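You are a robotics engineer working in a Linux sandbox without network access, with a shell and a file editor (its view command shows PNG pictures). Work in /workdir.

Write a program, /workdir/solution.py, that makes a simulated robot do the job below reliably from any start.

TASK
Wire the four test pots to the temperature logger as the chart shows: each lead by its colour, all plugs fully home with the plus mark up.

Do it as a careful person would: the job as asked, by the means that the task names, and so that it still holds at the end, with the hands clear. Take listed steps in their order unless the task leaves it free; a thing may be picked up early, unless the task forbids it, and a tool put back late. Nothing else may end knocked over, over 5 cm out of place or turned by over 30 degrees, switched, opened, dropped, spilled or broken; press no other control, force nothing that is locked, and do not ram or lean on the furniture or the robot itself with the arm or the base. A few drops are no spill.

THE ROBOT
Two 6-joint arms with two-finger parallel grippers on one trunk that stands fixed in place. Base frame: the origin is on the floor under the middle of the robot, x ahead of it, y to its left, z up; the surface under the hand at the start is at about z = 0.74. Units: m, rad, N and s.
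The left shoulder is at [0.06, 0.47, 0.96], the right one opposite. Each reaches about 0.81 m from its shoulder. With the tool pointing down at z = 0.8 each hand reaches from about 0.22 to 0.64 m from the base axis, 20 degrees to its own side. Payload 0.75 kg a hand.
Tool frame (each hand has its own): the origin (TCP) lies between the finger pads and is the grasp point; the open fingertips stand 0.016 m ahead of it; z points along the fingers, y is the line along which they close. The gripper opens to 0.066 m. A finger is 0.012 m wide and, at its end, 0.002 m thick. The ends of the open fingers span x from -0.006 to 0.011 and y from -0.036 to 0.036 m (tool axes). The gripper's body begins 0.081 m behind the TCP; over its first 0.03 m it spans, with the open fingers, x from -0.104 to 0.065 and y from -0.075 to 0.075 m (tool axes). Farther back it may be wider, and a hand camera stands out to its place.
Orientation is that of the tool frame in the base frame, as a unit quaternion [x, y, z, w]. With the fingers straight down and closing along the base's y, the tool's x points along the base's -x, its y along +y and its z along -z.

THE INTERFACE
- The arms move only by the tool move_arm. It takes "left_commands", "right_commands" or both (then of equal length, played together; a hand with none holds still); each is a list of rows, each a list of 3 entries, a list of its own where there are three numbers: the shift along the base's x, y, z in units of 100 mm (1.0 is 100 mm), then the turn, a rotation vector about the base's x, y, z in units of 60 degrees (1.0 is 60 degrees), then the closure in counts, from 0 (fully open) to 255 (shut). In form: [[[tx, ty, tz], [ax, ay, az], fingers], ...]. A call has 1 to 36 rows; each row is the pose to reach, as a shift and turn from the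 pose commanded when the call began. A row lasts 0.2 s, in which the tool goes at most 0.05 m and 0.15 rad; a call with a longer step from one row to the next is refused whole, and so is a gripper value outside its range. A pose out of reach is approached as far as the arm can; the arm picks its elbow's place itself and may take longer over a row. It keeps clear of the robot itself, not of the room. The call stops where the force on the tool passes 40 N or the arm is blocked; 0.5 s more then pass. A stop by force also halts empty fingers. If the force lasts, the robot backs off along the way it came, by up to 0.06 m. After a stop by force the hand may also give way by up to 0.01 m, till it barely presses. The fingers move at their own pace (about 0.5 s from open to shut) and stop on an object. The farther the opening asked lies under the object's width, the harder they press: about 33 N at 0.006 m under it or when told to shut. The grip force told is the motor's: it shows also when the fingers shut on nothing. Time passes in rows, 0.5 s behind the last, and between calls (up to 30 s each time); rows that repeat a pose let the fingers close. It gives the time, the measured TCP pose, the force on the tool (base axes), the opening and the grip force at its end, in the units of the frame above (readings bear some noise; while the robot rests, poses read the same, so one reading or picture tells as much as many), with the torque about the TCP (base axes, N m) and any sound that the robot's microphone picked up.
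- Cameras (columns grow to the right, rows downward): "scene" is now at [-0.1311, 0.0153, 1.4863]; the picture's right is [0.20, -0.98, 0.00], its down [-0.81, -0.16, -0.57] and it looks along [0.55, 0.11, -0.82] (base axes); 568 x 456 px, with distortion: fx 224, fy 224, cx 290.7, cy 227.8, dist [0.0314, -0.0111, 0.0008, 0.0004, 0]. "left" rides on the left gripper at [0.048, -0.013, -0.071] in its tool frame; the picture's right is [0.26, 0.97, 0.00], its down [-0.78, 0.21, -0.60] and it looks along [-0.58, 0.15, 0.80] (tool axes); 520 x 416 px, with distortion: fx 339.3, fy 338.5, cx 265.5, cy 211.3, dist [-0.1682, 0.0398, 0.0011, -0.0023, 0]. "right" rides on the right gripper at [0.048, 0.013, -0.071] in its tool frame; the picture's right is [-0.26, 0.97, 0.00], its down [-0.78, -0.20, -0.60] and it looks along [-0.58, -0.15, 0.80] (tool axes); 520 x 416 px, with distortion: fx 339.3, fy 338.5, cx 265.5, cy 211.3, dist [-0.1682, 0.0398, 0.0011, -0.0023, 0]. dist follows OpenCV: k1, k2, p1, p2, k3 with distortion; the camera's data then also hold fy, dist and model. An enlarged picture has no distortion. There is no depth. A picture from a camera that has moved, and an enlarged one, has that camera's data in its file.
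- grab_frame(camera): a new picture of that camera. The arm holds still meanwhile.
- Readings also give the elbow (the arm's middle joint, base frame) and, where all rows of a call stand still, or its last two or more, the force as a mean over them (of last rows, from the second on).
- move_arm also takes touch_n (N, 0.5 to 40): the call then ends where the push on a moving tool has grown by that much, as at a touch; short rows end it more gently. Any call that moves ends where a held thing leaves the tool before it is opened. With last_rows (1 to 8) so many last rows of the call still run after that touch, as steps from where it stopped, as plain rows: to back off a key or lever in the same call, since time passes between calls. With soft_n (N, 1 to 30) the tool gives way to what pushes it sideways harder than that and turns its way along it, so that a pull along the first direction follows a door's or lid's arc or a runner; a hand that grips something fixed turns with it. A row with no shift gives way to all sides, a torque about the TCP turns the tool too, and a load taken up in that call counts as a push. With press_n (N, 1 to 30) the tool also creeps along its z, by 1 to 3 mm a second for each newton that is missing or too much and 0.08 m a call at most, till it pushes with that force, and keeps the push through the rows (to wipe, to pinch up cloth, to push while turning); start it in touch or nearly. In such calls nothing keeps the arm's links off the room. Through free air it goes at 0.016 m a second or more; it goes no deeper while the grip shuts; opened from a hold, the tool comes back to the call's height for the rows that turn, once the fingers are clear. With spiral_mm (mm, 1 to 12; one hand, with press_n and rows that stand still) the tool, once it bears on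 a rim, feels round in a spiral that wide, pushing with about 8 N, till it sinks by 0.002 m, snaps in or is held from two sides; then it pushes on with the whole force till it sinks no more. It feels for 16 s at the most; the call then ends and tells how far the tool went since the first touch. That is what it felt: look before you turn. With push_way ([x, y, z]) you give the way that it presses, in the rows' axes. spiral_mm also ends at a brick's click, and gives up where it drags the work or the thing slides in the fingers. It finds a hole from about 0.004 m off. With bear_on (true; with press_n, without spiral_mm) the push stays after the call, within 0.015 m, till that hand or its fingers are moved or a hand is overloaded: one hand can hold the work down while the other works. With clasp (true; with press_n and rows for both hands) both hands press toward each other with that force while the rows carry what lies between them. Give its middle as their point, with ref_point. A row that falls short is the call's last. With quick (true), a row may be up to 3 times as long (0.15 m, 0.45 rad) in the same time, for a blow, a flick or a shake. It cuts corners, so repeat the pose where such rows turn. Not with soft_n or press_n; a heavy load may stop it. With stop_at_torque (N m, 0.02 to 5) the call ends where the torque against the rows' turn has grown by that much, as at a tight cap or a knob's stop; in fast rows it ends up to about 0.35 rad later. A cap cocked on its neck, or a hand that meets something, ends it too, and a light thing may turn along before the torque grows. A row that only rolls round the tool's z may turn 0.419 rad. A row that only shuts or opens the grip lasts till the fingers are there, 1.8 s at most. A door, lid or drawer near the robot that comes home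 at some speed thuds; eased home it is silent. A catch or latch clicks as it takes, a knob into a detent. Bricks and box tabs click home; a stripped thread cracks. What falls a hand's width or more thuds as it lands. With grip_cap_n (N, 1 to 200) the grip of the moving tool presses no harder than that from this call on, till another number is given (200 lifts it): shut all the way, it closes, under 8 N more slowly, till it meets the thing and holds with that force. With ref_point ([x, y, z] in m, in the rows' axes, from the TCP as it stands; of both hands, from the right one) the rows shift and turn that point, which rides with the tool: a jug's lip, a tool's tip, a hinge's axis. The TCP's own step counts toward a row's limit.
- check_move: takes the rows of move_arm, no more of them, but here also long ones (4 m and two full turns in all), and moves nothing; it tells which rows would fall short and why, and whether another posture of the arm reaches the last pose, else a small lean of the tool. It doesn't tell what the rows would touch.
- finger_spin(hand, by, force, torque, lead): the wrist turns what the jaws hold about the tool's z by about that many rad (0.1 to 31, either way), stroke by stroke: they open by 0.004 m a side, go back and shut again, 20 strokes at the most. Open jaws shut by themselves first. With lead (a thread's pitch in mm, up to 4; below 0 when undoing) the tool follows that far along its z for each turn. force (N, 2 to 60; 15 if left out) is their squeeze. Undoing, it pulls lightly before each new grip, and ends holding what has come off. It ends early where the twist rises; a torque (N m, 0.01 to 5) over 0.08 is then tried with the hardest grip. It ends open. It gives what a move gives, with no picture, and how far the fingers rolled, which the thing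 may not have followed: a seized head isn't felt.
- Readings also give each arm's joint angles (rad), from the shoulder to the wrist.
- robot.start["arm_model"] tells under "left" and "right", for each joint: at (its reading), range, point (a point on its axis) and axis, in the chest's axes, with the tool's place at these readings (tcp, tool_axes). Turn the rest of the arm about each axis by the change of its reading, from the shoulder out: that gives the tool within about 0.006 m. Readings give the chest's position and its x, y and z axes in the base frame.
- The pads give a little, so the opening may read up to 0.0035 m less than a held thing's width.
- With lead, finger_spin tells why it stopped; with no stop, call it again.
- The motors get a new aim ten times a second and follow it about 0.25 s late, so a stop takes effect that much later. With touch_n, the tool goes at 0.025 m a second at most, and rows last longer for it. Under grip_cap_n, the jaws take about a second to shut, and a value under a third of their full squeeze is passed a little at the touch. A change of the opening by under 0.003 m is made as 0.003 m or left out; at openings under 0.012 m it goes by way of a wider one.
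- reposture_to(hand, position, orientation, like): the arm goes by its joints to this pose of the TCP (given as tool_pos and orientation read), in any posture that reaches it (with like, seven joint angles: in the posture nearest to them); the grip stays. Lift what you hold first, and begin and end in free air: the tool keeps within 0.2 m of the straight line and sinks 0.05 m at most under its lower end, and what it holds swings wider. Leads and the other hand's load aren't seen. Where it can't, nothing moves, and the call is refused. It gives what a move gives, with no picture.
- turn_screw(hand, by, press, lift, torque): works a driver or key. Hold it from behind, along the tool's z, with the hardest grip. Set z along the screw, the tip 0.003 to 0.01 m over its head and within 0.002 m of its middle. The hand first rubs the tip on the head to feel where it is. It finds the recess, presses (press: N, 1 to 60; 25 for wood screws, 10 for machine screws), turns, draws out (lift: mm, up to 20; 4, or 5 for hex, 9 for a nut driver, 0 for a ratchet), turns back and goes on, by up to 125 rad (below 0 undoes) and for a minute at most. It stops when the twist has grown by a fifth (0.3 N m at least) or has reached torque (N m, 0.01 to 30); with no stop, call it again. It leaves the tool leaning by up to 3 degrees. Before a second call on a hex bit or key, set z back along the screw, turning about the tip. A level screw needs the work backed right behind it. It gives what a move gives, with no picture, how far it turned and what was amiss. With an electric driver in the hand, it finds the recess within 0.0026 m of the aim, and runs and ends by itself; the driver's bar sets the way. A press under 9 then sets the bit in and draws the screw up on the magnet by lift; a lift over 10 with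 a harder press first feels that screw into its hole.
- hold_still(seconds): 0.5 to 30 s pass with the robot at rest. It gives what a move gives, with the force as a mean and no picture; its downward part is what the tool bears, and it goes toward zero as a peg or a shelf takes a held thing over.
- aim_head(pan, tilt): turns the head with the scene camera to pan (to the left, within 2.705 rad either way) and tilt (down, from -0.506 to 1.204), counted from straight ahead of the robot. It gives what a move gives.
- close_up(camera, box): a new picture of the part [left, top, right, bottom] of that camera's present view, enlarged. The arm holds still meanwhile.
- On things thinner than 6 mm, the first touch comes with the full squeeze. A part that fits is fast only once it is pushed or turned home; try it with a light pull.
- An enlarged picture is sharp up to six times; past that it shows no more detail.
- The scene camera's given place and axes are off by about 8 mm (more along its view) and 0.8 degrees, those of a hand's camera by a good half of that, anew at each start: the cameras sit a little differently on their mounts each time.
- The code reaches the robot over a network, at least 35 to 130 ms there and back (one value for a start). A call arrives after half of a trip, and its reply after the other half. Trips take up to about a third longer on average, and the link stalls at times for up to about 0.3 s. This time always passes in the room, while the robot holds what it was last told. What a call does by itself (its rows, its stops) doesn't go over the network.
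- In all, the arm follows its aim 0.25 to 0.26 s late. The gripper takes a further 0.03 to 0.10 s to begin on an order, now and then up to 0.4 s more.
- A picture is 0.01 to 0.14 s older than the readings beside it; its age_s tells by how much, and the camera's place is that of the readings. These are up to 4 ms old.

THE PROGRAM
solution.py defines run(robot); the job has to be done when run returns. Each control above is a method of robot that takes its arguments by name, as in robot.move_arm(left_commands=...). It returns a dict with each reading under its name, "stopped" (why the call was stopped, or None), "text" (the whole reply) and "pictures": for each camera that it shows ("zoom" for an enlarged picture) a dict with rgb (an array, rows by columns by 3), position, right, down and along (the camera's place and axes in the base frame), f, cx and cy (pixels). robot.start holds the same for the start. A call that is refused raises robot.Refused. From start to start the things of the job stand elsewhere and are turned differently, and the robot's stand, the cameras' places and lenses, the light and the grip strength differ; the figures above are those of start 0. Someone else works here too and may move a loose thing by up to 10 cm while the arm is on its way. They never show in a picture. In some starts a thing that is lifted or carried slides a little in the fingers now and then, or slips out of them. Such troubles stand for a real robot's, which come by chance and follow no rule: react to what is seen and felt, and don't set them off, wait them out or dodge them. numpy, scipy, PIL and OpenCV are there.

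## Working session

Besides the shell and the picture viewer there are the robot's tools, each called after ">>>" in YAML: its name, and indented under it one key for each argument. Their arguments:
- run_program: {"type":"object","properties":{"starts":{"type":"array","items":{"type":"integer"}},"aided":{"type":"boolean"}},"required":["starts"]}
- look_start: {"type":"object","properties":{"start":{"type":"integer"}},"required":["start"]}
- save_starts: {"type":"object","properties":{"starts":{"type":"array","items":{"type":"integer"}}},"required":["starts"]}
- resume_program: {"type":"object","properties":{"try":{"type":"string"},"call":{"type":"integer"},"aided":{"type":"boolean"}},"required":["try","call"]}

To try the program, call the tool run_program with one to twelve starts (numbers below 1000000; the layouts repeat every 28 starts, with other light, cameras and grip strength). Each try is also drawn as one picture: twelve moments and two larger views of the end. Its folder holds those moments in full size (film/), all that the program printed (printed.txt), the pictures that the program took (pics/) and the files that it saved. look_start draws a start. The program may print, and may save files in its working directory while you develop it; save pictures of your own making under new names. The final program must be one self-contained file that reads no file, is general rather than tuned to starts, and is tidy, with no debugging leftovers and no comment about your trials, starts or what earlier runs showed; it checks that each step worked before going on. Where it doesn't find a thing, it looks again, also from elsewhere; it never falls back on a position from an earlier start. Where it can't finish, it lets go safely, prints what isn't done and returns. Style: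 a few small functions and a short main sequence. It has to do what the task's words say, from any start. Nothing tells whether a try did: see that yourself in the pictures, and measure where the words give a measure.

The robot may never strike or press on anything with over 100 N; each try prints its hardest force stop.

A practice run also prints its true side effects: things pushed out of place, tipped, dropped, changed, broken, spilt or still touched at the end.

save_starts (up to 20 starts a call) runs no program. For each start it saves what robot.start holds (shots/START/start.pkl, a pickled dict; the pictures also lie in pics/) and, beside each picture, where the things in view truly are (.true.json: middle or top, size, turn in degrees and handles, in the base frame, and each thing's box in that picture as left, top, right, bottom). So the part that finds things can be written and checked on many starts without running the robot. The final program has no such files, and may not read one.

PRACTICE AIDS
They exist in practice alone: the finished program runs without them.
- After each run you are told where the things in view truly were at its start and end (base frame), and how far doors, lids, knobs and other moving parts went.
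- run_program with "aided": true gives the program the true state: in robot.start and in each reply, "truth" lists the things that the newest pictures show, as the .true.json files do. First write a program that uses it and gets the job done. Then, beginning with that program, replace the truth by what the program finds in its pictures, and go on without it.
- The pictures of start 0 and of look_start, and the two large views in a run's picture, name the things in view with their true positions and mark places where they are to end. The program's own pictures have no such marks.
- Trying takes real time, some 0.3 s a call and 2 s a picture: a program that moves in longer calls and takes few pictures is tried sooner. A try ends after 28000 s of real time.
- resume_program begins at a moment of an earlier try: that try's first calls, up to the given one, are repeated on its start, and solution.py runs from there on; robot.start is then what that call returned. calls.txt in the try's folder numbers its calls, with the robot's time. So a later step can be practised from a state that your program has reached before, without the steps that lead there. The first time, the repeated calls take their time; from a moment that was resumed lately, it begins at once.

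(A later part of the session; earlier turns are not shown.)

```bash
cd /workdir; sed -n 420,760p core.py
```

```text
        turn = np.array(axis) * 2 * np.arctan2(norm(axis), w) / max(norm(axis), 1e-9)
        self.locate(frame(reply[self.side + "_tool_pos"], turn), np.delete(reply[self.side + "_joint angles"], 2))
        self.gap = reply[self.side + "_finger_gap"]
        self.force = np.array(reply[self.side + "_force"])
        self.stopped, self.heard = reply["stopped"], reply.get("heard") or ""

    def locate(self, pose, joints):
        """Works out the true posture and pose from the ones that are read."""
        self.joints = self.solve(pose, joints) + self.error
        self.pose = self.forward(self.joints)[0]

    def forward(self, joints):
        """The tool's pose at these joint angles, and its Jacobian."""
        link, axes, points = np.eye(4), [], []
        for axis, point, angle in zip(self.axes, self.points, joints - self.zero):
            axes.append(link[:3, :3] @ axis)
            points.append(apply(link, point))
            turn = frame(turn=axis * angle)
            link = link @ frame(point - apply(turn, point)) @ turn
        pose = link @ self.tool
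        return pose, np.vstack([np.cross(axes, pose[:3, 3] - np.array(points)).T, np.transpose(axes)])

    def solve(self, target, joints, count=6):
        """Joint angles for a pose; with count 3, for its position alone and with the wrist as it is."""
        joints = joints.copy()
        for _ in range(40):
            pose, jacobian = self.forward(joints)
            error, jacobian = offset(pose, target)[:count], jacobian[:count, :count]
            step = np.linalg.solve(jacobian.T @ jacobian + 1e-4 * np.eye(count), jacobian.T @ error)
            joints[:count] += step / max(1, abs(step).max() / 0.4)
            joints[2] = max(joints[2], 0.3)
            if norm(error) < 2e-5:
                break
        return joints

    def posture(self, target, near=None):
        """Joint angles for a pose, with the wrist bent the way that keeps the forearm nearly unrolled."""
        near = self.joints if near is None else near
        joints = self.solve(target, near)
        options = [joints, np.r_[joints[:3], joints[3] + np.pi, -joints[4], joints[5] + np.pi]]
        for option in options:
            option[3:] = (option[3:] + np.pi) % (2 * np.pi) - np.pi
        return min(options, key=lambda q: abs(q[3]) + 0.3 * abs(q - near).sum() + 9 * (abs(q[5]) > 2.9))

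    def strain(self, pose):
        """How awkward a pose is: by a stretched elbow, a straight wrist, or the hand's nearness to the robot's platform."""
        wrist = apply(pose, (0, 0, -WRIST)) - self.points[1]
        reach, room = norm(wrist), apply(pose, HAND)[:, 0].min() - PLATFORM
        if reach > 0.597 or room < 0:
            return np.inf
        along = (reach ** 2 + UPPER_ARM ** 2 - FOREARM ** 2) / (2 * reach)
        up = np.cross(wrist, np.cross((0, 0, 1), wrist))
        elbow = wrist * along / reach + up / norm(up) * np.sqrt(UPPER_ARM ** 2 - along ** 2)
        bend = norm(np.cross((wrist - elbow) / FOREARM, pose[:3, 2]))
        return (max(reach - 0.54, 0) / 0.02) ** 2 + (max(0.3 - bend, 0) / 0.1) ** 2 + (max(0.035 - room, 0) / 0.012) ** 2

    def send(self, aims):
        """Commands a series of postures, in rows that are short enough."""
        path = [self.aim]
        for aim in aims:
            step = offset(self.forward(path[-1])[0], self.forward(aim)[0])
            count = int(max(norm(step[:3]) / 0.04, norm(step[3:]) / 0.12)) + 1
            path += list(np.linspace(path[-1], aim, count + 1)[1:])
        for at in range(0, len(path) - 1, 36):
            start, *poses = (self.forward(aim - self.error)[0] for aim in path[at:at + 37])
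            steps = [offset(start, pose) for pose in poses]
            rows = [[list(step[:3] * 10), list(step[3:] / (60 * DEG)), self.grip] for step in steps]
            self.take(self.robot.move_arm(**{self.side + "_commands": rows}))
            self.aim = self.joints if self.stopped else path[at + len(rows)]
            if self.stopped:
                raise Setback(f"the {self.side} arm {self.stopped}")

    def move(self, *targets, pace=0.02, free=True):
        """Goes straight through the poses, each joint commanded ahead by its dead band."""
        begin, here, aims = self.joints, self.joints, [self.aim]
        for target in targets:
            first, last = here, self.posture(target, here)
            start = self.forward(first)[0]
            way = offset(start, self.forward(last)[0])
            count = int(max(norm(way[:3]) / pace, norm(way[3:]) / 0.08, abs(last - first).max() / 0.15)) + 1
            for share in np.r_[1:count, count - 0.4, count - 0.1, count] / count:
                joints = self.solve(frame(start[:3, 3] + share * way[:3]), first + share * (last - first), 3)
                moving = abs(joints - here) > 0.3e-3
                aims.append(np.where(moving, joints + np.sign(joints - here) * PLAY, aims[-1] + joints - here))
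                here = joints
        self.send(aims[1:])
        if free:
            lead = aims[-1] - here
            slid = (self.joints - begin) * np.sign(lead) > 2e-3 if len(aims) < 8 else abs(lead) > 0.9 * PLAY
            self.aim = np.where(slid, self.joints + lead, self.aim)

    def nudge(self, shift):
        self.send([self.solve(frame(shift) @ self.forward(self.aim)[0], self.aim)])

    def glide(self, aim):
        """Eases the command over to another posture."""
        count = int(abs(aim - self.aim).max() / 0.025) + 2
        self.send([self.aim + (aim - self.aim) * share / count for share in range(1, count + 1)])

    def push(self, plug, force):
        """Bears on the held plug along its pins, at a pose, with this force beyond the joints' friction."""
        joints = self.solve(plug @ inv(self.held), self.joints)
        pose, jacobian = self.forward(joints)
        way = plug[:3, 0] * np.sign(force)
        torques = jacobian.T @ np.r_[way, np.cross(plug[:3, 3] - pose[:3, 3], way)] * abs(force)
        turning = np.linalg.lstsq(jacobian, np.r_[way, 0, 0, 0], rcond=1e-3)[0]
        self.glide(joints + np.clip(turning / 0.3, -1, 1) * PLAY + torques / STIFFNESS)

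    def open_to(self, gap):
        self.grip = int(round(255 * (1 - gap / FULL_GAP)))
        self.send([self.aim])

    def zoom(self, point, times):
        view = self.camera.zoom(point, times, self.pose @ self.mount)
        self.locate(view.pose @ inv(self.given_mount), self.joints - self.error)
        view.pose = self.pose @ self.mount
        for side in (1, -1):
            view.cover(apply(self.pose, (FINGER + [0, self.gap / 2, 0]) * [1, side, 1]))
        return view

    def level(self, seen, true):
        """Learns the joints' errors, which mostly cancel at the tool's tip, from a thing whose true axes are known."""
        in_tool = inv(self.pose) @ seen
        spread = inv(self.forward(self.posture(self.over(0.35, 0.28, 0.8)))[1]) * np.repeat([3.5 * MM, 2.3 * DEG], 3)
        for _ in range(2):
            step = spread @ np.linalg.pinv(self.forward(self.joints)[1][3:] @ spread) @ offset(self.pose @ in_tool, true)[3:]
            self.error, self.joints, self.aim = self.error + step, self.joints + step, self.aim + step
            self.pose = self.forward(self.joints)[0]
        return self.pose @ in_tool

    def over(self, x, y, z):
        """The pose that points straight down at a place on this arm's own side."""
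        return frame((x, y * np.sign(self.points[1, 1]), z), (0, np.pi, 0))

    def park(self):
        """Goes out of the head camera's way, high beside the bench."""
        self.move(self.over(0.30, 0.54, 1.0), pace=0.03)

    def calibrate(self):
        """Finds where the hand camera truly sits, from the corners of the open fingertips."""
        views = [View(self.camera.lens), self.camera.look()]
        x, y = np.meshgrid(np.arange(-25, 28, 0.1), np.arange(12, 62, 0.1), indexing="ij")
        sums, pulls = np.zeros((3, 3)), np.zeros(3)
        for side in (1, -1):
            grid = np.stack([x * MM, side * y * MM, np.full_like(x, FINGERTIP[2])], -1)
            shade = np.max([view.sample(apply(view.pose @ inv(self.mount), grid)).max(2) for view in views], 0)
            finger, ground = np.percentile(shade, [10, 80])
            dark = cv2.morphologyEx((shade < 0.6 * finger + 0.4 * ground).astype(np.uint8), cv2.MORPH_OPEN, disc(5))
            labels, _, areas, _ = blobs(dark)
            corner = np.argmax(np.where(labels == 1 + areas.argmax(), 0.83 * x - 0.56 * y, -np.inf))
            ray = grid.reshape(-1, 3)[corner] - self.mount[:3, 3]
            across = np.eye(3) - np.outer(ray, ray) / (ray @ ray)
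            sums, pulls = sums + across, pulls + across @ (FINGERTIP + [0, side * FULL_GAP / 2, 0])
        self.mount = frame(np.linalg.solve(sums, pulls) - self.mount[:3, 3]) @ self.mount


# ---------------------------------------------------------------- the bench

def blue_row(view):
    """Roughly where the logger's front is: the place at which the blue of logger and pots fits best."""
    x, y = np.meshgrid(np.arange(0.3, 0.8, 0.005), np.arange(-0.35, 0.35, 0.005))
    places = np.stack([x, y, np.full_like(x, TABLE)], -1)

    def blue(*spots):
        rgb = np.array([view.sample(places + spot) for spot in itertools.product(*spots)]) / view.rgb.mean((0, 1))
        return np.clip((rgb[..., 2] - rgb[..., 0]) / (rgb.sum(-1) + 1e-3), 0, 0.06).mean(0)

    logger = np.linspace(-0.1, 0.1, 11)
    pots = [ROW[name] + side for name in ROW if name.startswith("pot") for side in (-0.03, 0, 0.03)]
    score = (blue([0], logger, [0.005, 0.015, 0.05, 0.09]) + blue([0.01, 0.07], logger, [0.098])
             + blue([0.04], pots, [0.07, 0.08]) - blue([-0.012, -0.03], logger, [0])
             - blue([0], [-0.125, 0.125], [0.01, 0.03, 0.05]))
    return frame(places.reshape(-1, 3)[score.argmax()] + [0, 0, SOCKET_HEIGHT])


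def find_row(eye):
    """The pose of the row of sockets, in the middle of the logger's front."""
    guess = blue_row(View(eye.lens))
    view = eye.zoom(guess[:3, 3], 6)
    pose, count = find_socket(view, guess @ frame((0, ROW["CH 2"], 0)), "CH 2", 45, (40, 3))
    if count < 14:
        raise Setback("the logger's front is not in view")
    left, right = (view.at_height(apply(pose, (0, y - ROW["CH 2"], 0)), TABLE + SOCKET_HEIGHT) for y in (0.1, -0.1))
    return frame((left + right) / 2, (0, 0, np.arctan2(right[0] - left[0], left[1] - right[1])))


def flat_chart(view):
    """The colours of the chart's leads from top to bottom, and the chart seen squarely, with 60 pixels to a line."""
    hsv, bars = hsv_of(view.rgb), {}
    for colour, tint in COLOURS.items():
        labels, _, _, sizes = blobs(tinted(hsv, *tint))
        if sizes[:, 0].max(initial=0) < 80:
            raise Setback(f"the chart's {colour} lead is not in view")
        rows, columns = np.nonzero(labels == 1 + sizes[:, 0].argmax())
        ends = np.array([columns.min(), columns.max()])
        bars[colour] = np.c_[ends, np.polyval(np.polyfit(columns, rows, 1), ends)]
    colours = sorted(bars, key=lambda colour: bars[colour][0, 1])
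    square = np.array([(x, 37.0 + 60 * line) for line in range(4) for x in (120, 370)])
    warp = cv2.findHomography(np.vstack([bars[colour] for colour in colours]), square)[0]
    return colours, cv2.warpPerspective(view.rgb[..., 0], warp, (490, 240))


def pair_off(prints, labels):
    """For each piece of print the name of the label that shows the same."""
    def likeness(names):
        return sum(cv2.matchTemplate(labels[name], piece, cv2.TM_CCOEFF_NORMED).max() for name, piece in zip(names, prints))

    second, best = sorted(itertools.permutations(labels), key=likeness)[-2:]
    if likeness(best) - likeness(second) < 0.12:
        raise Setback("the chart is hard to read")
    return best


def read_chart(eye, row):
    """For each colour the pot and the channel that the chart joins with it."""
    colours, chart = flat_chart(eye.zoom(apply(row, (0.26, 0, 0.12)), 3.2))
    around, z = np.meshgrid(np.arange(1, -1, -0.0155), np.arange(90, 35, -0.7))
    wall = np.stack([75 - 45 * np.cos(around), 45 * np.sin(around), z], -1) * MM
    number = face_grid(np.eye(4), (-28, -4), (10, 34), 0.44)
    pots, channels = {}, {}
    for middle in (0.25, 0, -0.25):
        view = eye.zoom(apply(row, (0.05, middle, 0.03)), 5)
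        for name in (name for name in ROW if abs(ROW[name] - middle) < 0.1):
            labels, points = (pots, wall) if middle else (channels, number)
            labels[name] = view.sample(apply(row, points + [0, ROW[name], 0]))[..., 0]
    lines = np.split(chart, 4)
    return dict(zip(colours, zip(pair_off([line[14:46, 12:110] for line in lines], pots),
                                 pair_off([line[12:48, 440:468] for line in lines], channels))))


class Bench:
    """The sockets and the chart, and the table as the head camera last showed it."""

    def __init__(self, robot, gaze):
        self.eye, self.gaze = Camera(robot, "scene"), None
        self.turn_head(gaze)
        self.row = find_row(self.eye)
        self.chart = read_chart(self.eye, self.row)
        self.sockets = {name: self.row @ frame((0, y, 0)) for name, y in ROW.items()}
        self.grid = table_grid((0.18, self.row[0, 3] + 0.06), (-0.6, 0.7), GRID)

    def turn_head(self, gaze):
        if gaze != self.gaze:
            self.eye.robot.aim_head(pan=gaze[0], tilt=gaze[1])
            self.eye.look()
            self.gaze = gaze

    def survey(self, gaze):
        """Maps the table, and for each colour how far each place is from anything of that colour."""
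        self.turn_head(gaze)
        self.tiles = [self.eye.zoom((self.row[0, 3] - 0.13, y, TABLE), 3.8) for y in (0.42, 0.05, -0.32)]
        self.map = self.show(self.grid)
        self.room = {colour: ndimage.distance_transform_edt(~tinted(hsv_of(self.map), hue, spread, 0.8 * least), GRID)
                     for colour, (hue, spread, least) in COLOURS.items()}

    def show(self, grid):
        rgb = np.max([tile.sample(grid) for tile in self.tiles], 0)
        x, y, _ = np.moveaxis(apply(inv(self.row), grid), 2, 0)
        rgb[(rgb.max(2) == 0) | (x > -0.006) & (abs(y) < 0.35)] = np.median(rgb, (0, 1))
        return rgb

    def tile(self, pose):
        return min(self.tiles, key=lambda view: norm(view.project(pose[:3, 3]) / view.rgb.shape[1::-1] - 0.5))

    def loose(self, colour, count):
        """The plugs of this colour that lie on the table, from left to right."""
        return sorted(spot_plugs(self.show, self.grid, colour, np.arange(0, 360, 10) * DEG)[:count], key=lambda plug: -plug[1, 3])

    def holds(self, name, colour, depth):
        """Whether a plug of this colour is at the socket, with its middle at about this depth."""
        x, y = np.meshgrid(np.arange(-14, 15), np.arange(-9, 10))
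        top = apply(self.sockets[name], np.stack([x * MM + depth, y * MM, np.full(x.shape, BODY[2] / 2)], -1))
        return tinted(hsv_of(self.tile(self.sockets[name]).sample(top)), *COLOURS[colour]).mean() > 0.8

    def clashes(self, tool):
        """Whether the hand's body would meet logger or pots."""
        x, y, z = apply(inv(self.row) @ tool, HAND).T
        return ((abs(y) < 0.38) & ((x > -0.005) & (z < 0.07) | (x > 0.025) & (abs(y) > 0.13) & (z < 0.118))).any()

    def clearance(self, plug, colours, xs=(-0.04, -0.03, -0.02, -0.01, 0, 0.01)):
        """How near plugs and leads of these colours come to the axis of a plug that lies there."""
        cells = (apply(plug, [(x, 0, 0) for x in xs]) - self.grid[0, 0])[:, :2].T / GRID
        return min(ndimage.map_coordinates(self.room[colour], cells, order=0, mode="nearest").min() for colour in colours)


# ---------------------------------------------------------------- handling

def get_bearings(arm, bench, back):
    """Looks at the whole logger with the hand camera, to relate this arm to the head camera."""
    side = np.sign(arm.points[1, 1])
    stand = bench.row @ frame((-back, 0.035 * side, 0.10), (0, 0, -15 * DEG * side))
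    arm.move(stand @ frame(turn=(0, 135 * DEG, 0)), pace=0.03)
    socket = bench.sockets["CH 2"]
    seen, count = find_socket(arm.zoom(socket[:3, 3], 1), socket, "CH 2", 80, (20, 4))
    if count < 13:
        raise Setback(f"the {arm.side} hand camera doesn't show the logger")
    arm.shift = arm.level(seen, socket) @ inv(socket)


def sight_plug(arm, guess, colour):
    """The pose of a plug that lies under the hand."""
    x, y, _ = middle = apply(guess, MIDDLE)
    view = arm.zoom(middle, 1.4)
    grid = table_grid((x - 0.06, x + 0.06), (y - 0.06, y + 0.06), 1.5 * MM) + [0, 0, middle[2] - TABLE - BODY[2] / 2]
    near = [plug for plug in spot_plugs(view.sample, grid, colour, yaw(guess) + np.arange(-15, 16, 5) * DEG)
            if norm(apply(plug, MIDDLE) - middle) < 0.025]
    if not near:
        raise Setback(f"the {colour} plug is not where it was")
    seen, plus = fit_plug(view, near[0], colour, (8, 8, 5, 2, 2, 6))
    if not plus:
        raise Setback(f"the {colour} plug doesn't show its plus mark")
    return frame(apply(seen, MIDDLE), (0, 0, yaw(seen))) @ frame(-MIDDLE)


def sight_held(arm, colour):
    """Finds how the plug sits in the fingers; gives the picture that shows it."""
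    view = arm.zoom(apply(arm.pose @ arm.held, (0.004, 0, 0.004)), 1.6)
    plug, plus = fit_plug(view, arm.pose @ arm.held, colour, (3, 1, 2, 1, 5, 1))
    if not plus:
        raise Setback(f"the {colour} plug sits badly in the fingers")
    arm.held = inv(arm.pose) @ plug
    view.cover(apply(plug, np.vstack([SHELL, [(PIN, y, 2.5 * MM) for y in (-0.008, 0.008)]])))
    return view


def pick(arm, plug, colour, hold):
    """Takes a plug by its sides."""
    arm.move(plug @ frame((-0.01, 0, 0.05)) @ hold, pace=0.03)
    for height in (0.03, 0.015):
        plug = sight_plug(arm, plug, colour)
        arm.move(raised(plug, height) @ hold)
    arm.open_to(NARROW_GAP)
    plug = sight_plug(arm, plug, colour)
    arm.move(raised(plug, 0.008) @ hold, plug @ hold, free=False)
    arm.open_to(0)
    if abs(arm.gap - BODY[1] + MM) > 1.5 * MM:
        raise Setback(f"the fingers did not close on the {colour} plug's sides")
    arm.held = inv(arm.pose) @ plug
    sight_held(arm, colour)
```

```bash
cd /workdir; sed -n 760,1100p core.py
```

```text
def carry(arm, goal, row):
    """Brings the held plug to a pose, low over the table and behind the plugs that are already in."""
    start = arm.pose @ arm.held
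    start = row @ frame((min(0, -0.075 - (inv(row) @ start)[0, 3]), 0, 0)) @ inv(row) @ start
    lift, over = (raised(pose, row[2, 3] + 0.018 - pose[2, 3]) for pose in (start, goal))
    first = raised(start, min(0.018, lift[2, 3] - start[2, 3]))
    arm.move(*(pose @ inv(arm.held) for pose in (first, lift, over, goal)))


def put_down(arm, spot, row):
    carry(arm, raised(spot, 0.015), row)
    arm.move(spot @ inv(arm.held), pace=0.005, free=False)


def sight_socket(arm, colour, name, guess):
    """The pose of the socket that lies ahead of the held plug."""
    seen, _ = find_socket(sight_held(arm, colour), guess, name, 22 if name.startswith("CH") else 35, (8, 2.5))
    return arm.level(seen, guess)


def line_up(arm, colour, socket, stands):
    """Brings the pins before the holes, looking again at each distance; gives the socket's pose."""
    for stand in stands:
        arm.move(socket @ frame((-stand, 0, 0)) @ inv(arm.held), pace=0.005)
        view = sight_held(arm, colour)
        with contextlib.suppress(Setback):
            socket = fit_holes(view, socket, (2, 0.1))
    return socket


def depth(arm, socket):
    return (inv(socket) @ arm.pose @ arm.held)[0, 3]


def feed_in(arm, socket):
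    """Feeds the pins into the holes in small steps, each of which steers against the error that the last one left."""
    stalls = 0
    for _ in range(16):
        x, y, z = (inv(socket) @ arm.pose @ arm.held)[:3, 3]
        if x > -0.0115 or stalls > 2:
            break
        arm.nudge(socket[:3, :3] @ (1.5 * MM, -0.6 * y, -0.6 * z))
        stalls += x > -0.0155 and depth(arm, socket) < x + 0.6 * MM


def press_home(arm, socket):
    """Pushes straight on, harder and harder; tells whether the plug snapped in."""
    force = 0
    for _ in range(16):
        if depth(arm, socket) < (-0.0135 if force < 9 else -0.0117) or arm.stopped:
            break
        force = min(force + np.clip((36 - norm(arm.force)) / 2, -2, 3.5), 27)
        with contextlib.suppress(Setback):
            arm.push(socket @ frame((depth(arm, socket) + MM, 0, 0)), force)
        if "snap" in arm.heard:
            return True
    return False


def draw_out(arm, socket):
    """Pulls the pins straight out of the holes."""
    for force in np.arange(1, 24, 2):
        if depth(arm, socket) > -0.016:
            arm.push(socket @ frame((depth(arm, socket) - 2 * MM, 0, 0)), -force)
    arm.glide(arm.joints)


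def plug_in(arm, bench, colour, name):
    """Brings the held plug before its socket, lines it up and presses it home."""
    guess = arm.shift @ bench.sockets[name]

    def look_from(aside):
        carry(arm, guess @ frame((-0.09, arm.mount[1, 3], -0.004)) @ frame(aside), arm.shift @ bench.row)
        return sight_socket(arm, colour, name, guess)

    socket = first_to_work(look_from, np.array([(0, 0, 0), (0, 0, -12), (0, 15, -12), (0, -15, -12)]) * MM)
    for attempt, (y, z) in enumerate(AIMS):
        try:
            socket = line_up(arm, colour, socket, (0.042, 0.03, 0.023) if attempt else (0.06, 0.04, 0.029, 0.022))
            feed_in(arm, socket @ frame((0, y, z)))
            if press_home(arm, socket):
                return
        finally:
            if "snap" not in arm.heard and arm.gap > 0.02:
                draw_out(arm, socket)
    raise Setback(f"the {colour} plug did not go into {name}")


def let_go(arm):
    """Takes all load off the hand, opens it and draws it up and away."""
    arm.held = None
    arm.glide(arm.joints)
    arm.open_to(max(0.04, arm.gap))
    back = 0.04 * (arm.pose[0, 3] > 0.38)
    arm.move(frame((-back / 8, 0, 0.025)) @ arm.pose, frame((-back, 0, 0.07)) @ arm.pose)
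    arm.grip = 0
    arm.park()


# ---------------------------------------------------------------- planning

def course(ends):
    """The outline of a lead between two plugs, bent as little as may be from its loop at rest."""
    start, end = (apply(plug, (-TAIL, 0, 0))[:2] for plug in ends)
    share = (np.arange(len(LOOP)) + 0.5) / len(LOOP)
    give = np.minimum.outer(share, share) - np.outer(share, share)
    headings = rest = LOOP + yaw(ends[0]) + share * (yaw(ends[1]) - yaw(ends[0]))
    for _ in range(10):
        steps = -LEAD / len(LOOP) * np.array([np.cos(headings), np.sin(headings)])
        slopes = np.array([-steps[1], steps[0]])
        miss = end - start - steps.sum(1) + slopes @ (headings - rest)
        pull = np.linalg.solve(slopes @ give @ slopes.T + 1e-6 * np.eye(2), miss)
        headings = (headings + rest + give @ slopes.T @ pull) / 2
    return np.vstack([ends[0][:2, 3], start, start + steps.cumsum(1).T, ends[1][:2, 3]]).astype(np.float32)


def covers(loop, plug, margin=0):
    """Whether a plug lies inside a lead's loop, or too near it for the fingers."""
    return any(cv2.pointPolygonTest(loop, apply(plug, (x, 0, 0))[:2], True) > -room - margin
               for x, room in ((-0.017, 0.032), (0.008, 0.01)))


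class Lead:
    """A lead's sockets and plugs from left to right; `home` and `loose` tell which ends are done and which can be taken."""

    def __init__(self, bench, colour):
        self.colour, self.others = colour, [other for other in COLOURS if other != colour]
        self.names = sorted(bench.chart[colour], key=ROW.get, reverse=True)
        self.goals = [bench.sockets[name] for name in self.names]
        self.wide = ROW[self.names[0]] - ROW[self.names[1]] > 0.25
        self.ends, self.home, self.stuck, self.loose = list(self.goals), set(), [], []
        self.failures = np.zeros((2, 2, len(TILTS)))

    def find(self, bench):
        """Looks up both plugs on the bench; tells whether they are there."""
        self.home = {end for end in self.home if bench.holds(self.names[end], self.colour, -0.017)}
        self.stuck = [end for end in (0, 1) if end not in self.home
                      and any(bench.holds(self.names[end], self.colour, depth) for depth in (-0.019, -0.025, -0.031))]
        lying = [end for end in (0, 1) if end not in self.home and end not in self.stuck]
        plugs = dict(zip(lying, bench.loose(self.colour, len(lying))))
        self.ends = [plugs.get(end, goal @ frame((-0.006 * (end in self.stuck), 0, 0))) for end, goal in enumerate(self.goals)]
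        self.loose = self.stuck + lying if len(plugs) == len(lying) else []
        return len(plugs) == len(lying)

    def with_end(self, end, pose):
        return course([pose if other == end else self.ends[other] for other in (0, 1)])

    def allows(self, end, pose):
        """Whether one end can go there without dragging or passing the other."""
        way = pose[:3, 3] - self.ends[1 - end][:3, 3]
        return 0.055 < norm(way) < SPAN and way[1] * (-1 if end else 1) > 0.025


class Planner:
    """Chooses the moves: wide leads first, each lead laid over the earlier ones and never onto a loose plug."""

    def __init__(self, arms, bench):
        self.arms, self.bench = arms, bench
        self.leads = [Lead(bench, colour) for colour in bench.chart]
        places = table_grid((0.31, bench.row[0, 3] - 0.08), (-0.46, 0.58), 0.015).reshape(-1, 3)
        self.spots = [(frame(place), self.strains(frame(place))) for place in places]

    def survey(self):
        for gaze in GAZES:
            self.bench.survey(gaze)
            if all([lead.find(self.bench) for lead in self.leads]):
                break

    def strains(self, plug):
        """For each arm and tilt, how awkward it is to hold a plug at this pose."""
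        at_socket = plug[2, 3] > TABLE + SOCKET_HEIGHT / 2
        tools = [plug @ grasp(tilt) for tilt in TILTS]
        barred = [self.bench.clashes(tool) or at_socket and not 20 < tilt / DEG < 37 for tool, tilt in zip(tools, TILTS)]
        strains = [[arm.strain(arm.shift @ tool) for tool in tools] for arm in self.arms]
        return np.where(barred, np.inf, strains + ((TILTS / DEG - 26) / 12) ** 2)

    def ways(self, lead, end, pose):
        """For each arm and tilt, the cost of taking a lead's end to a pose."""
        return self.strains(lead.ends[end]) + self.strains(pose) + 3 * lead.failures[end]

    def buried(self, lead, loop):
        """The loose plugs of other leads on which a lead would come to lie."""
        return [(other, end) for other in self.leads if other is not lead
                for end in other.loose if covers(loop, other.ends[end])]

    def can_seat(self, lead, end):
        return lead.allows(end, lead.goals[end]) and self.ways(lead, end, lead.goals[end]).min() < 25

    def best_spot(self, lead, end, loops, aside=0):
        """The best place for a plug on the way to its socket, with `aside` more room to the loops; and its worth."""
        here, there = self.strains(lead.ends[end]) + 3 * lead.failures[end], self.strains(lead.goals[end])

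        def remoteness(pose, strains):
            return min((strains + there).min(), 15) + 70 * abs(pose[1, 3] - lead.goals[end][1, 3])

        def cost(spot, strains):
            room = min(self.bench.clearance(spot, lead.others), 0.015 + self.bench.clearance(spot, [lead.colour]))
            return ((here + strains).min() + remoteness(spot, strains) + (max(0.04 - room, 0) / 0.007) ** 2
                    + (20 if loops else 5) * len(self.buried(lead, lead.with_end(end, spot)))
                    + 100 * any(covers(loop, pose, 0.012) for loop in loops for pose in (spot, frame((0, aside, 0)) @ spot)))

        def helps(spot, strains):
            return norm(spot[:3, 3] - lead.ends[end][:3, 3]) > 0.03 if loops else remoteness(spot, strains) < now - 2

        now = remoteness(lead.ends[end], self.strains(lead.ends[end]))
        least, spot = min(((cost(*option), option[0]) for option in self.spots if lead.allows(end, option[0]) and helps(*option)),
                          key=lambda option: option[0], default=(np.inf, None))
        return now - least, lead, end, spot

    def clear_away(self, plugs, loops):
        """The move that takes one of these plugs out of the loops, or makes room for that."""
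        for lead, end in plugs:
            if lead.wide and self.can_seat(lead, end) and not self.buried(lead, lead.with_end(end, lead.goals[end])):
                return 0, lead, end, None
        moves = []
        for lead, end in plugs:
            avoid = loops + [course(ends) for other in self.leads if other.wide and not lead.wide for ends in (other.ends, other.goals)]
            moves.append(self.best_spot(lead, end, avoid))
            if moves[-1][0] < -40 and 1 - end in lead.loose:
                moves.append(self.best_spot(lead, 1 - end, avoid, -0.06 if end else 0.06))
        return max(moves, key=lambda move: move[0])

    def move_for(self, lead):
        """The worth of the best move toward this lead's wiring, its lead and end, and its spot unless it is the socket."""
        loops = [course(lead.goals)]
        for end in sorted(lead.loose, key=lambda end: lead.names[end]):
            if not self.buried(lead, loops[0]) and self.can_seat(lead, end):
                loops.append(lead.with_end(end, lead.goals[end]))
                if not self.buried(lead, loops[-1]):
                    return 0, lead, end, None
        in_the_way = self.buried(lead, loops[0]) or self.buried(lead, loops[-1])
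        if in_the_way:
            return self.clear_away(in_the_way, [loops[0], loops[-1], course(lead.ends)])
        return max((self.best_spot(lead, end, []) for end in lead.loose), key=lambda move: move[0])

    def next_move(self):
        def rank(lead):
            return not lead.wide, len(self.buried(lead, course(lead.goals))), -len(lead.home)

        moves = (self.move_for(lead) for lead in sorted(self.leads, key=rank) if lead.loose)
        return next((move[1:] for move in moves if move[0] > -np.inf), None)


# ---------------------------------------------------------------- the job

def move_plug(planner, lead, end, spot):
    """Takes one end of a lead to a spot on the table or, without one, into its socket."""
    bench, plug = planner.bench, lead.ends[end]
    ways = planner.ways(lead, end, lead.goals[end] if spot is None else spot)
    side, tilt = np.unravel_index(ways.argmin(), ways.shape)
    arm, hemmed_in = planner.arms[side], bench.clearance(plug, lead.others, (-0.02, -0.012)) < 0.024
    try:
        pick(arm, arm.shift @ plug, lead.colour, grasp(TILTS[tilt], 4.5 * MM if hemmed_in else MM))
        if end in lead.stuck:
            draw_out(arm, arm.pose @ arm.held)
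        if spot is None:
            plug_in(arm, bench, lead.colour, lead.names[end])
            lead.home.add(end)
        else:
            put_down(arm, arm.shift @ spot, arm.shift @ bench.row)
        lead.failures[end] = 0
    except Setback as setback:
        print(f"trying again: {setback}")
        lead.failures[end, side, tilt] += 1
        if arm.held is not None and arm.gap > 0.02:
            with contextlib.suppress(Setback):
                put_down(arm, arm.shift @ plug, arm.shift @ bench.row)
    first_to_work(let_go, 3 * [arm])


def wire_up(robot, arms):
    """Does the job; gives the sockets that are still open."""
    for arm in arms:
        arm.park()
        arm.calibrate()
    bench = first_to_work(lambda gaze: Bench(robot, gaze), GAZES)
    for arm in arms:
        first_to_work(lambda back: get_bearings(arm, bench, back), (0.125, 0.15, 0.11))
        arm.park()
    planner = Planner(arms, bench)
    planner.survey()
    for _ in range(24):
        move = planner.next_move()
        if move is None or sum(lead.failures.sum() for lead in planner.leads) > 3:
            break
        move_plug(planner, *move)
        planner.survey()
    return [name for lead in planner.leads for end, name in enumerate(lead.names) if end not in lead.home]


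def run(robot):
    arms = [Arm(robot, side) for side in ("left", "right")]
    try:
        still_open = wire_up(robot, arms)
        print(f"not done: no plug is home in {', '.join(still_open)}" if still_open else "all eight plugs are home")
    except (Setback, robot.Refused) as trouble:
        print(f"not done: the wiring was broken off, as {trouble}")
        for arm in arms:
            with contextlib.suppress(Setback, robot.Refused):
                let_go(arm)
```

```bash
cd /workdir; cp stub.py solution.py; cat stub.py; echo ------; cat dbg.py; echo ------; cat t12.py; echo ------; cat mkset.py; echo -----; cat rec.py; echo; ls; ls runs | tail -40
```

```text
import sys; sys.path.insert(0,'/workdir')
import core, dbg
from rec import Rec
def run(robot):
    robot=Rec(robot); dbg.hook(robot); core.run(robot)
------
"""development only: overlays and printing"""
import core, cv2, numpy as np, os, sys
from core import *
np.set_printoptions(precision=1,suppress=True,linewidth=200)
def show(T): v=offset(np.eye(4),T); return f'{v[:3]*1000} {v[3:]/DEG}'
OUT='ov'; count=[0]; LOG=[None]; ROBOT=[None]
def log(*a):
    if LOG[0] is None: LOG[0]=open('log.txt','w')
    print(f'#{ROBOT[0].n}',*a,file=LOG[0],flush=True)
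def save(im,tag):
    os.makedirs(OUT,exist_ok=True); count[0]+=1
    cv2.imwrite(f'{OUT}/{ROBOT[0].n:03d}{tag}.jpg',im[::-1,::-1,::-1] if im.shape[1]<=520 else im[...,::-1],[1,90])
def P(p): return tuple(int(round(v*16)) for v in p)
def draw_plug(im,view,pose,col=(255,0,0)):
    pts=view.project(apply(pose,SHELL)); h=cv2.convexHull(np.round(pts*16).astype(np.int32))
    cv2.polylines(im,[h],True,col,1,cv2.LINE_AA,4)
    for m in (PLUS,MINUS,(PIN,0.0055,0),(PIN,-0.0055,0)): cv2.circle(im,P(view.project(apply(pose,m))),32,col,1,cv2.LINE_AA,4)
state={}
def wrap(obj,name,after=None,before=None):
    if not hasattr(obj,name): return
    f=getattr(obj,name)
    def g(*a,**k):
        if before: before(*a,**k)
        try: r=f(*a,**k)
        except Setback as e:
            log(name,'FAILED',e); raise
        if after: after(r,*a,**k)
        return r
    setattr(obj,name,g)
def hook(robot):
    ROBOT[0]=robot; LOG[0]=None
    if state.get('hooked'): return
    state['hooked']=True
    f0,s0=core.fit_plug,core.find_socket
    def fit_plug(view,guess,colour,*a,**k):
        im=view.rgb.copy(); hand=im.shape[1]<=520
        try: r=f0(view,guess,colour,*a,**k)
        except Setback:
            draw_plug(im,view,guess,(0,0,255)); save(im,'plugfail'); raise
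        if hand: draw_plug(im,view,r[0]); save(im,'plug'); state['plug']=(view,r[0])
        if not r[1]: log('  no plus')
        return r
    def find_socket(view,guess,socket,*a,**k):
        im=view.rgb.copy(); im[view.clear==0,2]//=2
        def draw(p,col):
            for m in core.marks_of(socket): cv2.circle(im,P(view.project(apply(p,(0,m[0]*MM,m[1]*MM)))),32,col,1,cv2.LINE_AA,4)
        mine=state.get('plug',(None,))[0] is view
        try: r=s0(view,guess,socket,*a,**k)
        except Setback:
            if mine: log('   sock none','at',show(inv(guess)@state['plug'][1]))
            draw(guess,(0,0,255)); save(im,'sockfail'); raise
        if im.shape[1]<=520: log('   sock',r[1],show(inv(guess)@r[0]),*(['at',show(inv(r[0])@state['plug'][1])] if mine else []))
        draw(r[0],(255,0,0)); save(im,'sock'); return r
    core.fit_plug=fit_plug; core.find_socket=find_socket
    h0=core.fit_holes
    def fit_holes(view,guess,*a,**k):
        im=view.rgb.copy(); im[view.clear==0,2]//=2
        def draw(p,col):
            for y,z,area,_ in HOLES:
                t=np.linspace(0,6.28,9); r=np.sqrt(area/np.pi)
                for q in view.project(apply(p,np.c_[0*t,y+r*np.cos(t),r*np.sin(t)]*MM)): cv2.circle(im,P(q),8,col,1,cv2.LINE_AA,4)
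        try: r=h0(view,guess,*a,**k)
        except Setback:
            log('   holes none','at',show(inv(guess)@state['plug'][1])); draw(guess,(0,0,255)); save(im,'holesfail'); raise
        log('   holes',(inv(guess)@r)[:3,3]*1000,'at',show(inv(r)@state['plug'][1])); state['sock']=r
        draw(r,(255,0,0)); save(im,'holes'); return r
    core.fit_holes=fit_holes
    wrap(core,'get_bearings',lambda r,arm,*a: log('bearings',arm.side,(arm.shift[:3,3]*1000),'err',arm.error/DEG,'mount',(arm.mount-arm.given_mount)[:3,3]*1000))
    wrap(core,'read_chart',lambda r,*a: log('chart',r))
    wrap(core,'sight_plug',lambda r,arm,guess,*a: log('   plug',(inv(guess)@r)[:3,3]*1000,round(yaw(inv(guess)@r)/DEG),'q',arm.joints[2:5].round(2).tolist()))
    def b(arm,plug,colour,hold,*a): state['hold']=hold; log(' pick',arm.side,colour,round(np.arctan2(hold[0,2],-hold[2,2])/DEG),'tip',round(apply(hold,FINGERTIP)[2]*1000+6.35,1))
    wrap(core,'pick',lambda r,arm,*a: log('  held',show(state['hold']@arm.held),'gap',arm.gap),b)
    def b(arm,bench,colour,name,*a): log(' plug_in',name)
    wrap(core,'plug_in',lambda r,*a: log(' HOME'),b)
    def a_(_,arm,r): state['s']=r; log('  entered',show(inv(r)@arm.pose@arm.held),arm.force,'held',show(state['hold']@arm.held),'q',arm.joints[2:5].round(2).tolist())
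    wrap(core,'feed_in',a_)
    def b(arm,socket): state['s']=socket; log('  draw_out')
    wrap(core,'draw_out',None,b)
    def a_(r,arm,*a):
        log('   push',round(float(a[1]),1),show(inv(state['s'])@arm.pose@arm.held),arm.force,arm.heard)
    wrap(core.Arm,'push',a_)
    def a_(r,arm,*a):
        if arm.heard and 'snap' not in arm.heard: log('  HEARD',arm.heard)
    wrap(core.Arm,'send',a_)
    wrap(core,'put_down',lambda r,arm,spot,*a: log('  put',show(inv(spot)@arm.pose@arm.held),arm.force))
    def a_(r,p,*a):
        if r:
            lead,end,spot=r
            log('MOVE',lead.colour,lead.names[end],'from',(lead.ends[end][:2,3]*1000).round(),round(yaw(lead.ends[end])/DEG),'to','socket' if spot is None else (spot[:2,3]*1000).round(),*(['STUCK'] if lead.stuck else []))
        draw_map(p.bench,p.leads,r)
    wrap(core.Planner,'next_move',a_)
    def a_(r,lead,*a):
        if not r: log('MISSING',lead.colour)
    wrap(core.Lead,'find',a_)
    wrap(core,'sight_held'); wrap(core,'sight_socket')
def draw_map(bench,leads,move=None):
    g=table_grid((0.2,0.6),(-0.5,0.6),1.4*MM)
    im=np.max([t.sample(g) for t in bench.tiles],0)[::-1,::-1].copy()
    px=lambda p: P(((g[0,-1,1]-p[1])/1.4/MM,(g[-1,0,0]-p[0])/1.4/MM))
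    def box(T,col): cv2.polylines(im,[np.array([px(apply(T,(x,y,0))) for x,y in ((0,.0125),(.015,0),(0,-.0125),(-.034,-.0125),(-.034,.0125))])],True,col,1,cv2.LINE_AA,4)
    for l in leads:
        for e in l.loose: box(l.ends[e],(0,0,0))
    if move:
        l,e,spot=move; to=l.goals[e] if spot is None else spot
        box(to,(255,0,0)); cv2.line(im,px(l.ends[e][:3,3]),px(to[:3,3]),(255,0,0),1,cv2.LINE_AA,4)
    save(im,'map')
------
# planner on an ideal model of all layouts
import core,rec,json,numpy as np,sys,time,pickle
from core import *
from sv import run_of
class Fake(Bench):
    def __init__(s,x,c,plugs):
        s.row=frame((x,c,0.78)); s.sockets={n:s.row@frame((0,y,0)) for n,y in ROW.items()}; s.plugs=plugs; s.seated=set()
        s.grid=table_grid((0.18,x+0.06),(-0.6,0.7),GRID)
        s.chart = {"yellow": ("pot 1", "CH 3"), "green": ("pot 2", "CH 1"), "orange": ("pot 3", "CH 4"), "purple": ("pot 4", "CH 2")}
    def holds(s,n,c,d): return n in s.seated
    def loose(s,c,k): return sorted(s.plugs[c],key=lambda p:-p[1,3])
    def survey(s,g): pass
    def draw(s,leads):
        s.room={}
        for l in leads:
            m=np.zeros(s.grid.shape[:2],np.uint8)
            f=lambda p:((np.array(p)-s.grid[0,0,:2])/GRID)[...,::-1].astype(np.int32)
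            cv2.polylines(m,[f(course(l.ends))],False,1,2)
            for e in l.ends: cv2.line(m,f(apply(e,(-0.01,0,0))[:2]),f(apply(e,(-0.024,0,0))[:2]),1,12)
            s.room[l.colour]=ndimage.distance_transform_edt(m==0,GRID)
def setup(st):
    R=type('R',(),{})(); R.start=pickle.load(open(f'shots/{st}/start.pkl','rb'))
    arms=[Arm(R,s) for s in ('left','right')]
    T=json.load(open(f'shots/{st}/pics/000_scene.true.json'))['things']
    plugs={c:[frame(t['centre'],(0,0,(t['yaw']+90)*DEG))@frame(-MIDDLE) for t in T if t['name']==c+' plug'] for c in COLOURS}
    b=Fake(0.46 if st==24 else 0.529,{0:.08,17:.08,24:.12,25:-.01}.get(st,.03),plugs)
    return b,Planner(arms,b)
if __name__=='__main__':
  for st in map(int,sys.argv[1:]):
    t0=time.time(); b,p=setup(st); o=[]
    for k in range(26):
        p.survey(); b.draw(p.leads); m=p.next_move()
        if m is None: break
        l,e,spot=m
        w=p.ways(l,e,l.goals[e] if spot is None else spot); cost=w.min()
        b.plugs[l.colour]=[q for q in b.plugs[l.colour] if q is not l.ends[e]]+([] if spot is None else [spot])
        if spot is None: b.seated.add(l.names[e]); l.home.add(e)
        o.append(f"{l.colour[0]}{'LR'[e]}>"+(l.names[e].replace(' ','') if spot is None else f'{spot[0,3]*100:.0f},{spot[1,3]*100:.0f}')+(f'({cost:.0f})' if cost>6 else ''))
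    print(st,len(o),len(b.seated),' '.join(o),f'{time.time()-t0:.0f}s',flush=True)
------
# collects all surveys (initial layouts and later states) as (tag,row,tiles)
import pickle,glob,numpy as np,rec
from sv import *
out=[]
for st in range(28):
    L=rec.load(run_of(st)); Z=[View(e[2]['pictures']['zoom']) for e in L if e[0]=='close_up' and e[1]['camera']=='scene']
    row=frame((0.46 if st==24 else 0.529,{0:.08,17:.08,24:.12,25:-.01}.get(st,.03),0.78))
    out.append((f'L{st}',row,[dict(z.__dict__) for z in Z[1:4]]))
for p in sorted(glob.glob('runs/0[12][09]_*/dump.pkl')):
    _,sv=pickle.load(open(p,'rb'))
    for n,row,tiles in sv: out.append((p.split('/')[1][4:]+f'#{n}',row,tiles))
pickle.dump(out,open('set.pkl','wb')); print(len(out),[o[0] for o in out[28:]])
-----
"""development only: records every call and reply; replays them"""
import pickle, numpy as np, cv2, time
class Rec:
    def __init__(s,robot):
        s._r=robot; s.start=robot.start; s.Refused=robot.Refused; s.f=open('rec.pkl','wb'); s._dump(('start',{},robot.start)); s.n=0; s.truth=robot.start.get('truth')
    def _dump(s,e):
        r=dict(e[2]); r['pictures']={k:{**v,'rgb':cv2.imencode('.png',v['rgb'])[1]} for k,v in r.get('pictures',{}).items()}
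        pickle.dump((e[0],e[1],r),s.f); s.f.flush()
    def __getattr__(s,name):
        def call(**kw):
            r=getattr(s._r,name)(**kw); s.n+=1; s.last=r
            if r.get('truth'): s.truth=r['truth']
            s._dump((name,kw,r)); return r
        return call
def load(run):
    out=[]
    with open(f'/workdir/runs/{run}/rec.pkl','rb') as f:
        while True:
            try: e=pickle.load(f)
            except EOFError: break
            for v in e[2]['pictures'].values(): v['rgb']=cv2.imdecode(v['rgb'],1)
            out.append(e)
    return out
class Replay:
    class Refused(Exception): pass
    def __init__(s,run):
        s.log=load(run); s.start=s.log[0][2]; s.n=0; s.truth=s.start.get('truth')
    def __getattr__(s,name):
        def call(**kw):
            s.n+=1
            if s.n>=len(s.log): raise SystemExit('end of record')
            e=s.log[s.n]
            if e[0]!=name: raise SystemExit(f'diverged at {s.n}: {name} for {e[0]}')
            s.last=e[2]
            if e[2].get('truth'): s.truth=e[2]['truth']
            return e[2]
        return call

__pycache__
a22.py
a25.py
ba.py
ba2.py
bear.pkl
claims
col.py
core.py
core_a.py
core_c.py
core_d.py
core_e.py
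dbg.py
dev.py
exp1.py
exp2.py
exp3.py
exp4.py
kin.py
meas.py
mkset.py
mont.py
o1.txt
o2.txt
pfit.py
pics
rec.py
runs
set.pkl
shots
solution.py
start0
stub.py
sv.py
t1.py
t10.py
t11.py
t12.py
t13.py
t14.py
t15.py
t16.py
t17.py
t18.py
t19.py
t2.py
t20.py
t21.py
t22.py
t23.py
t24.py
t25.py
t26.py
t3.py
t4.py
t5.py
t6.py
t7.py
t8.py
t9.py
tips.py
v
018_start26
018_start27
019_start40
019_start50
020_start30
020_start31
020_start32
020_start35
020_start46
020_start54
021_start106
021_start134
021_start162
021_start190
021_start218
021_start246
021_start274
021_start78
022_start106
022_start134
022_start162
022_start190
022_start218
022_start22
022_start50
022_start78
023_start106
023_start134
023_start162
023_start22
023_start50
023_start78
024_start50
025_start106
025_start134
025_start162
025_start190
025_start22
025_start50
025_start78
```

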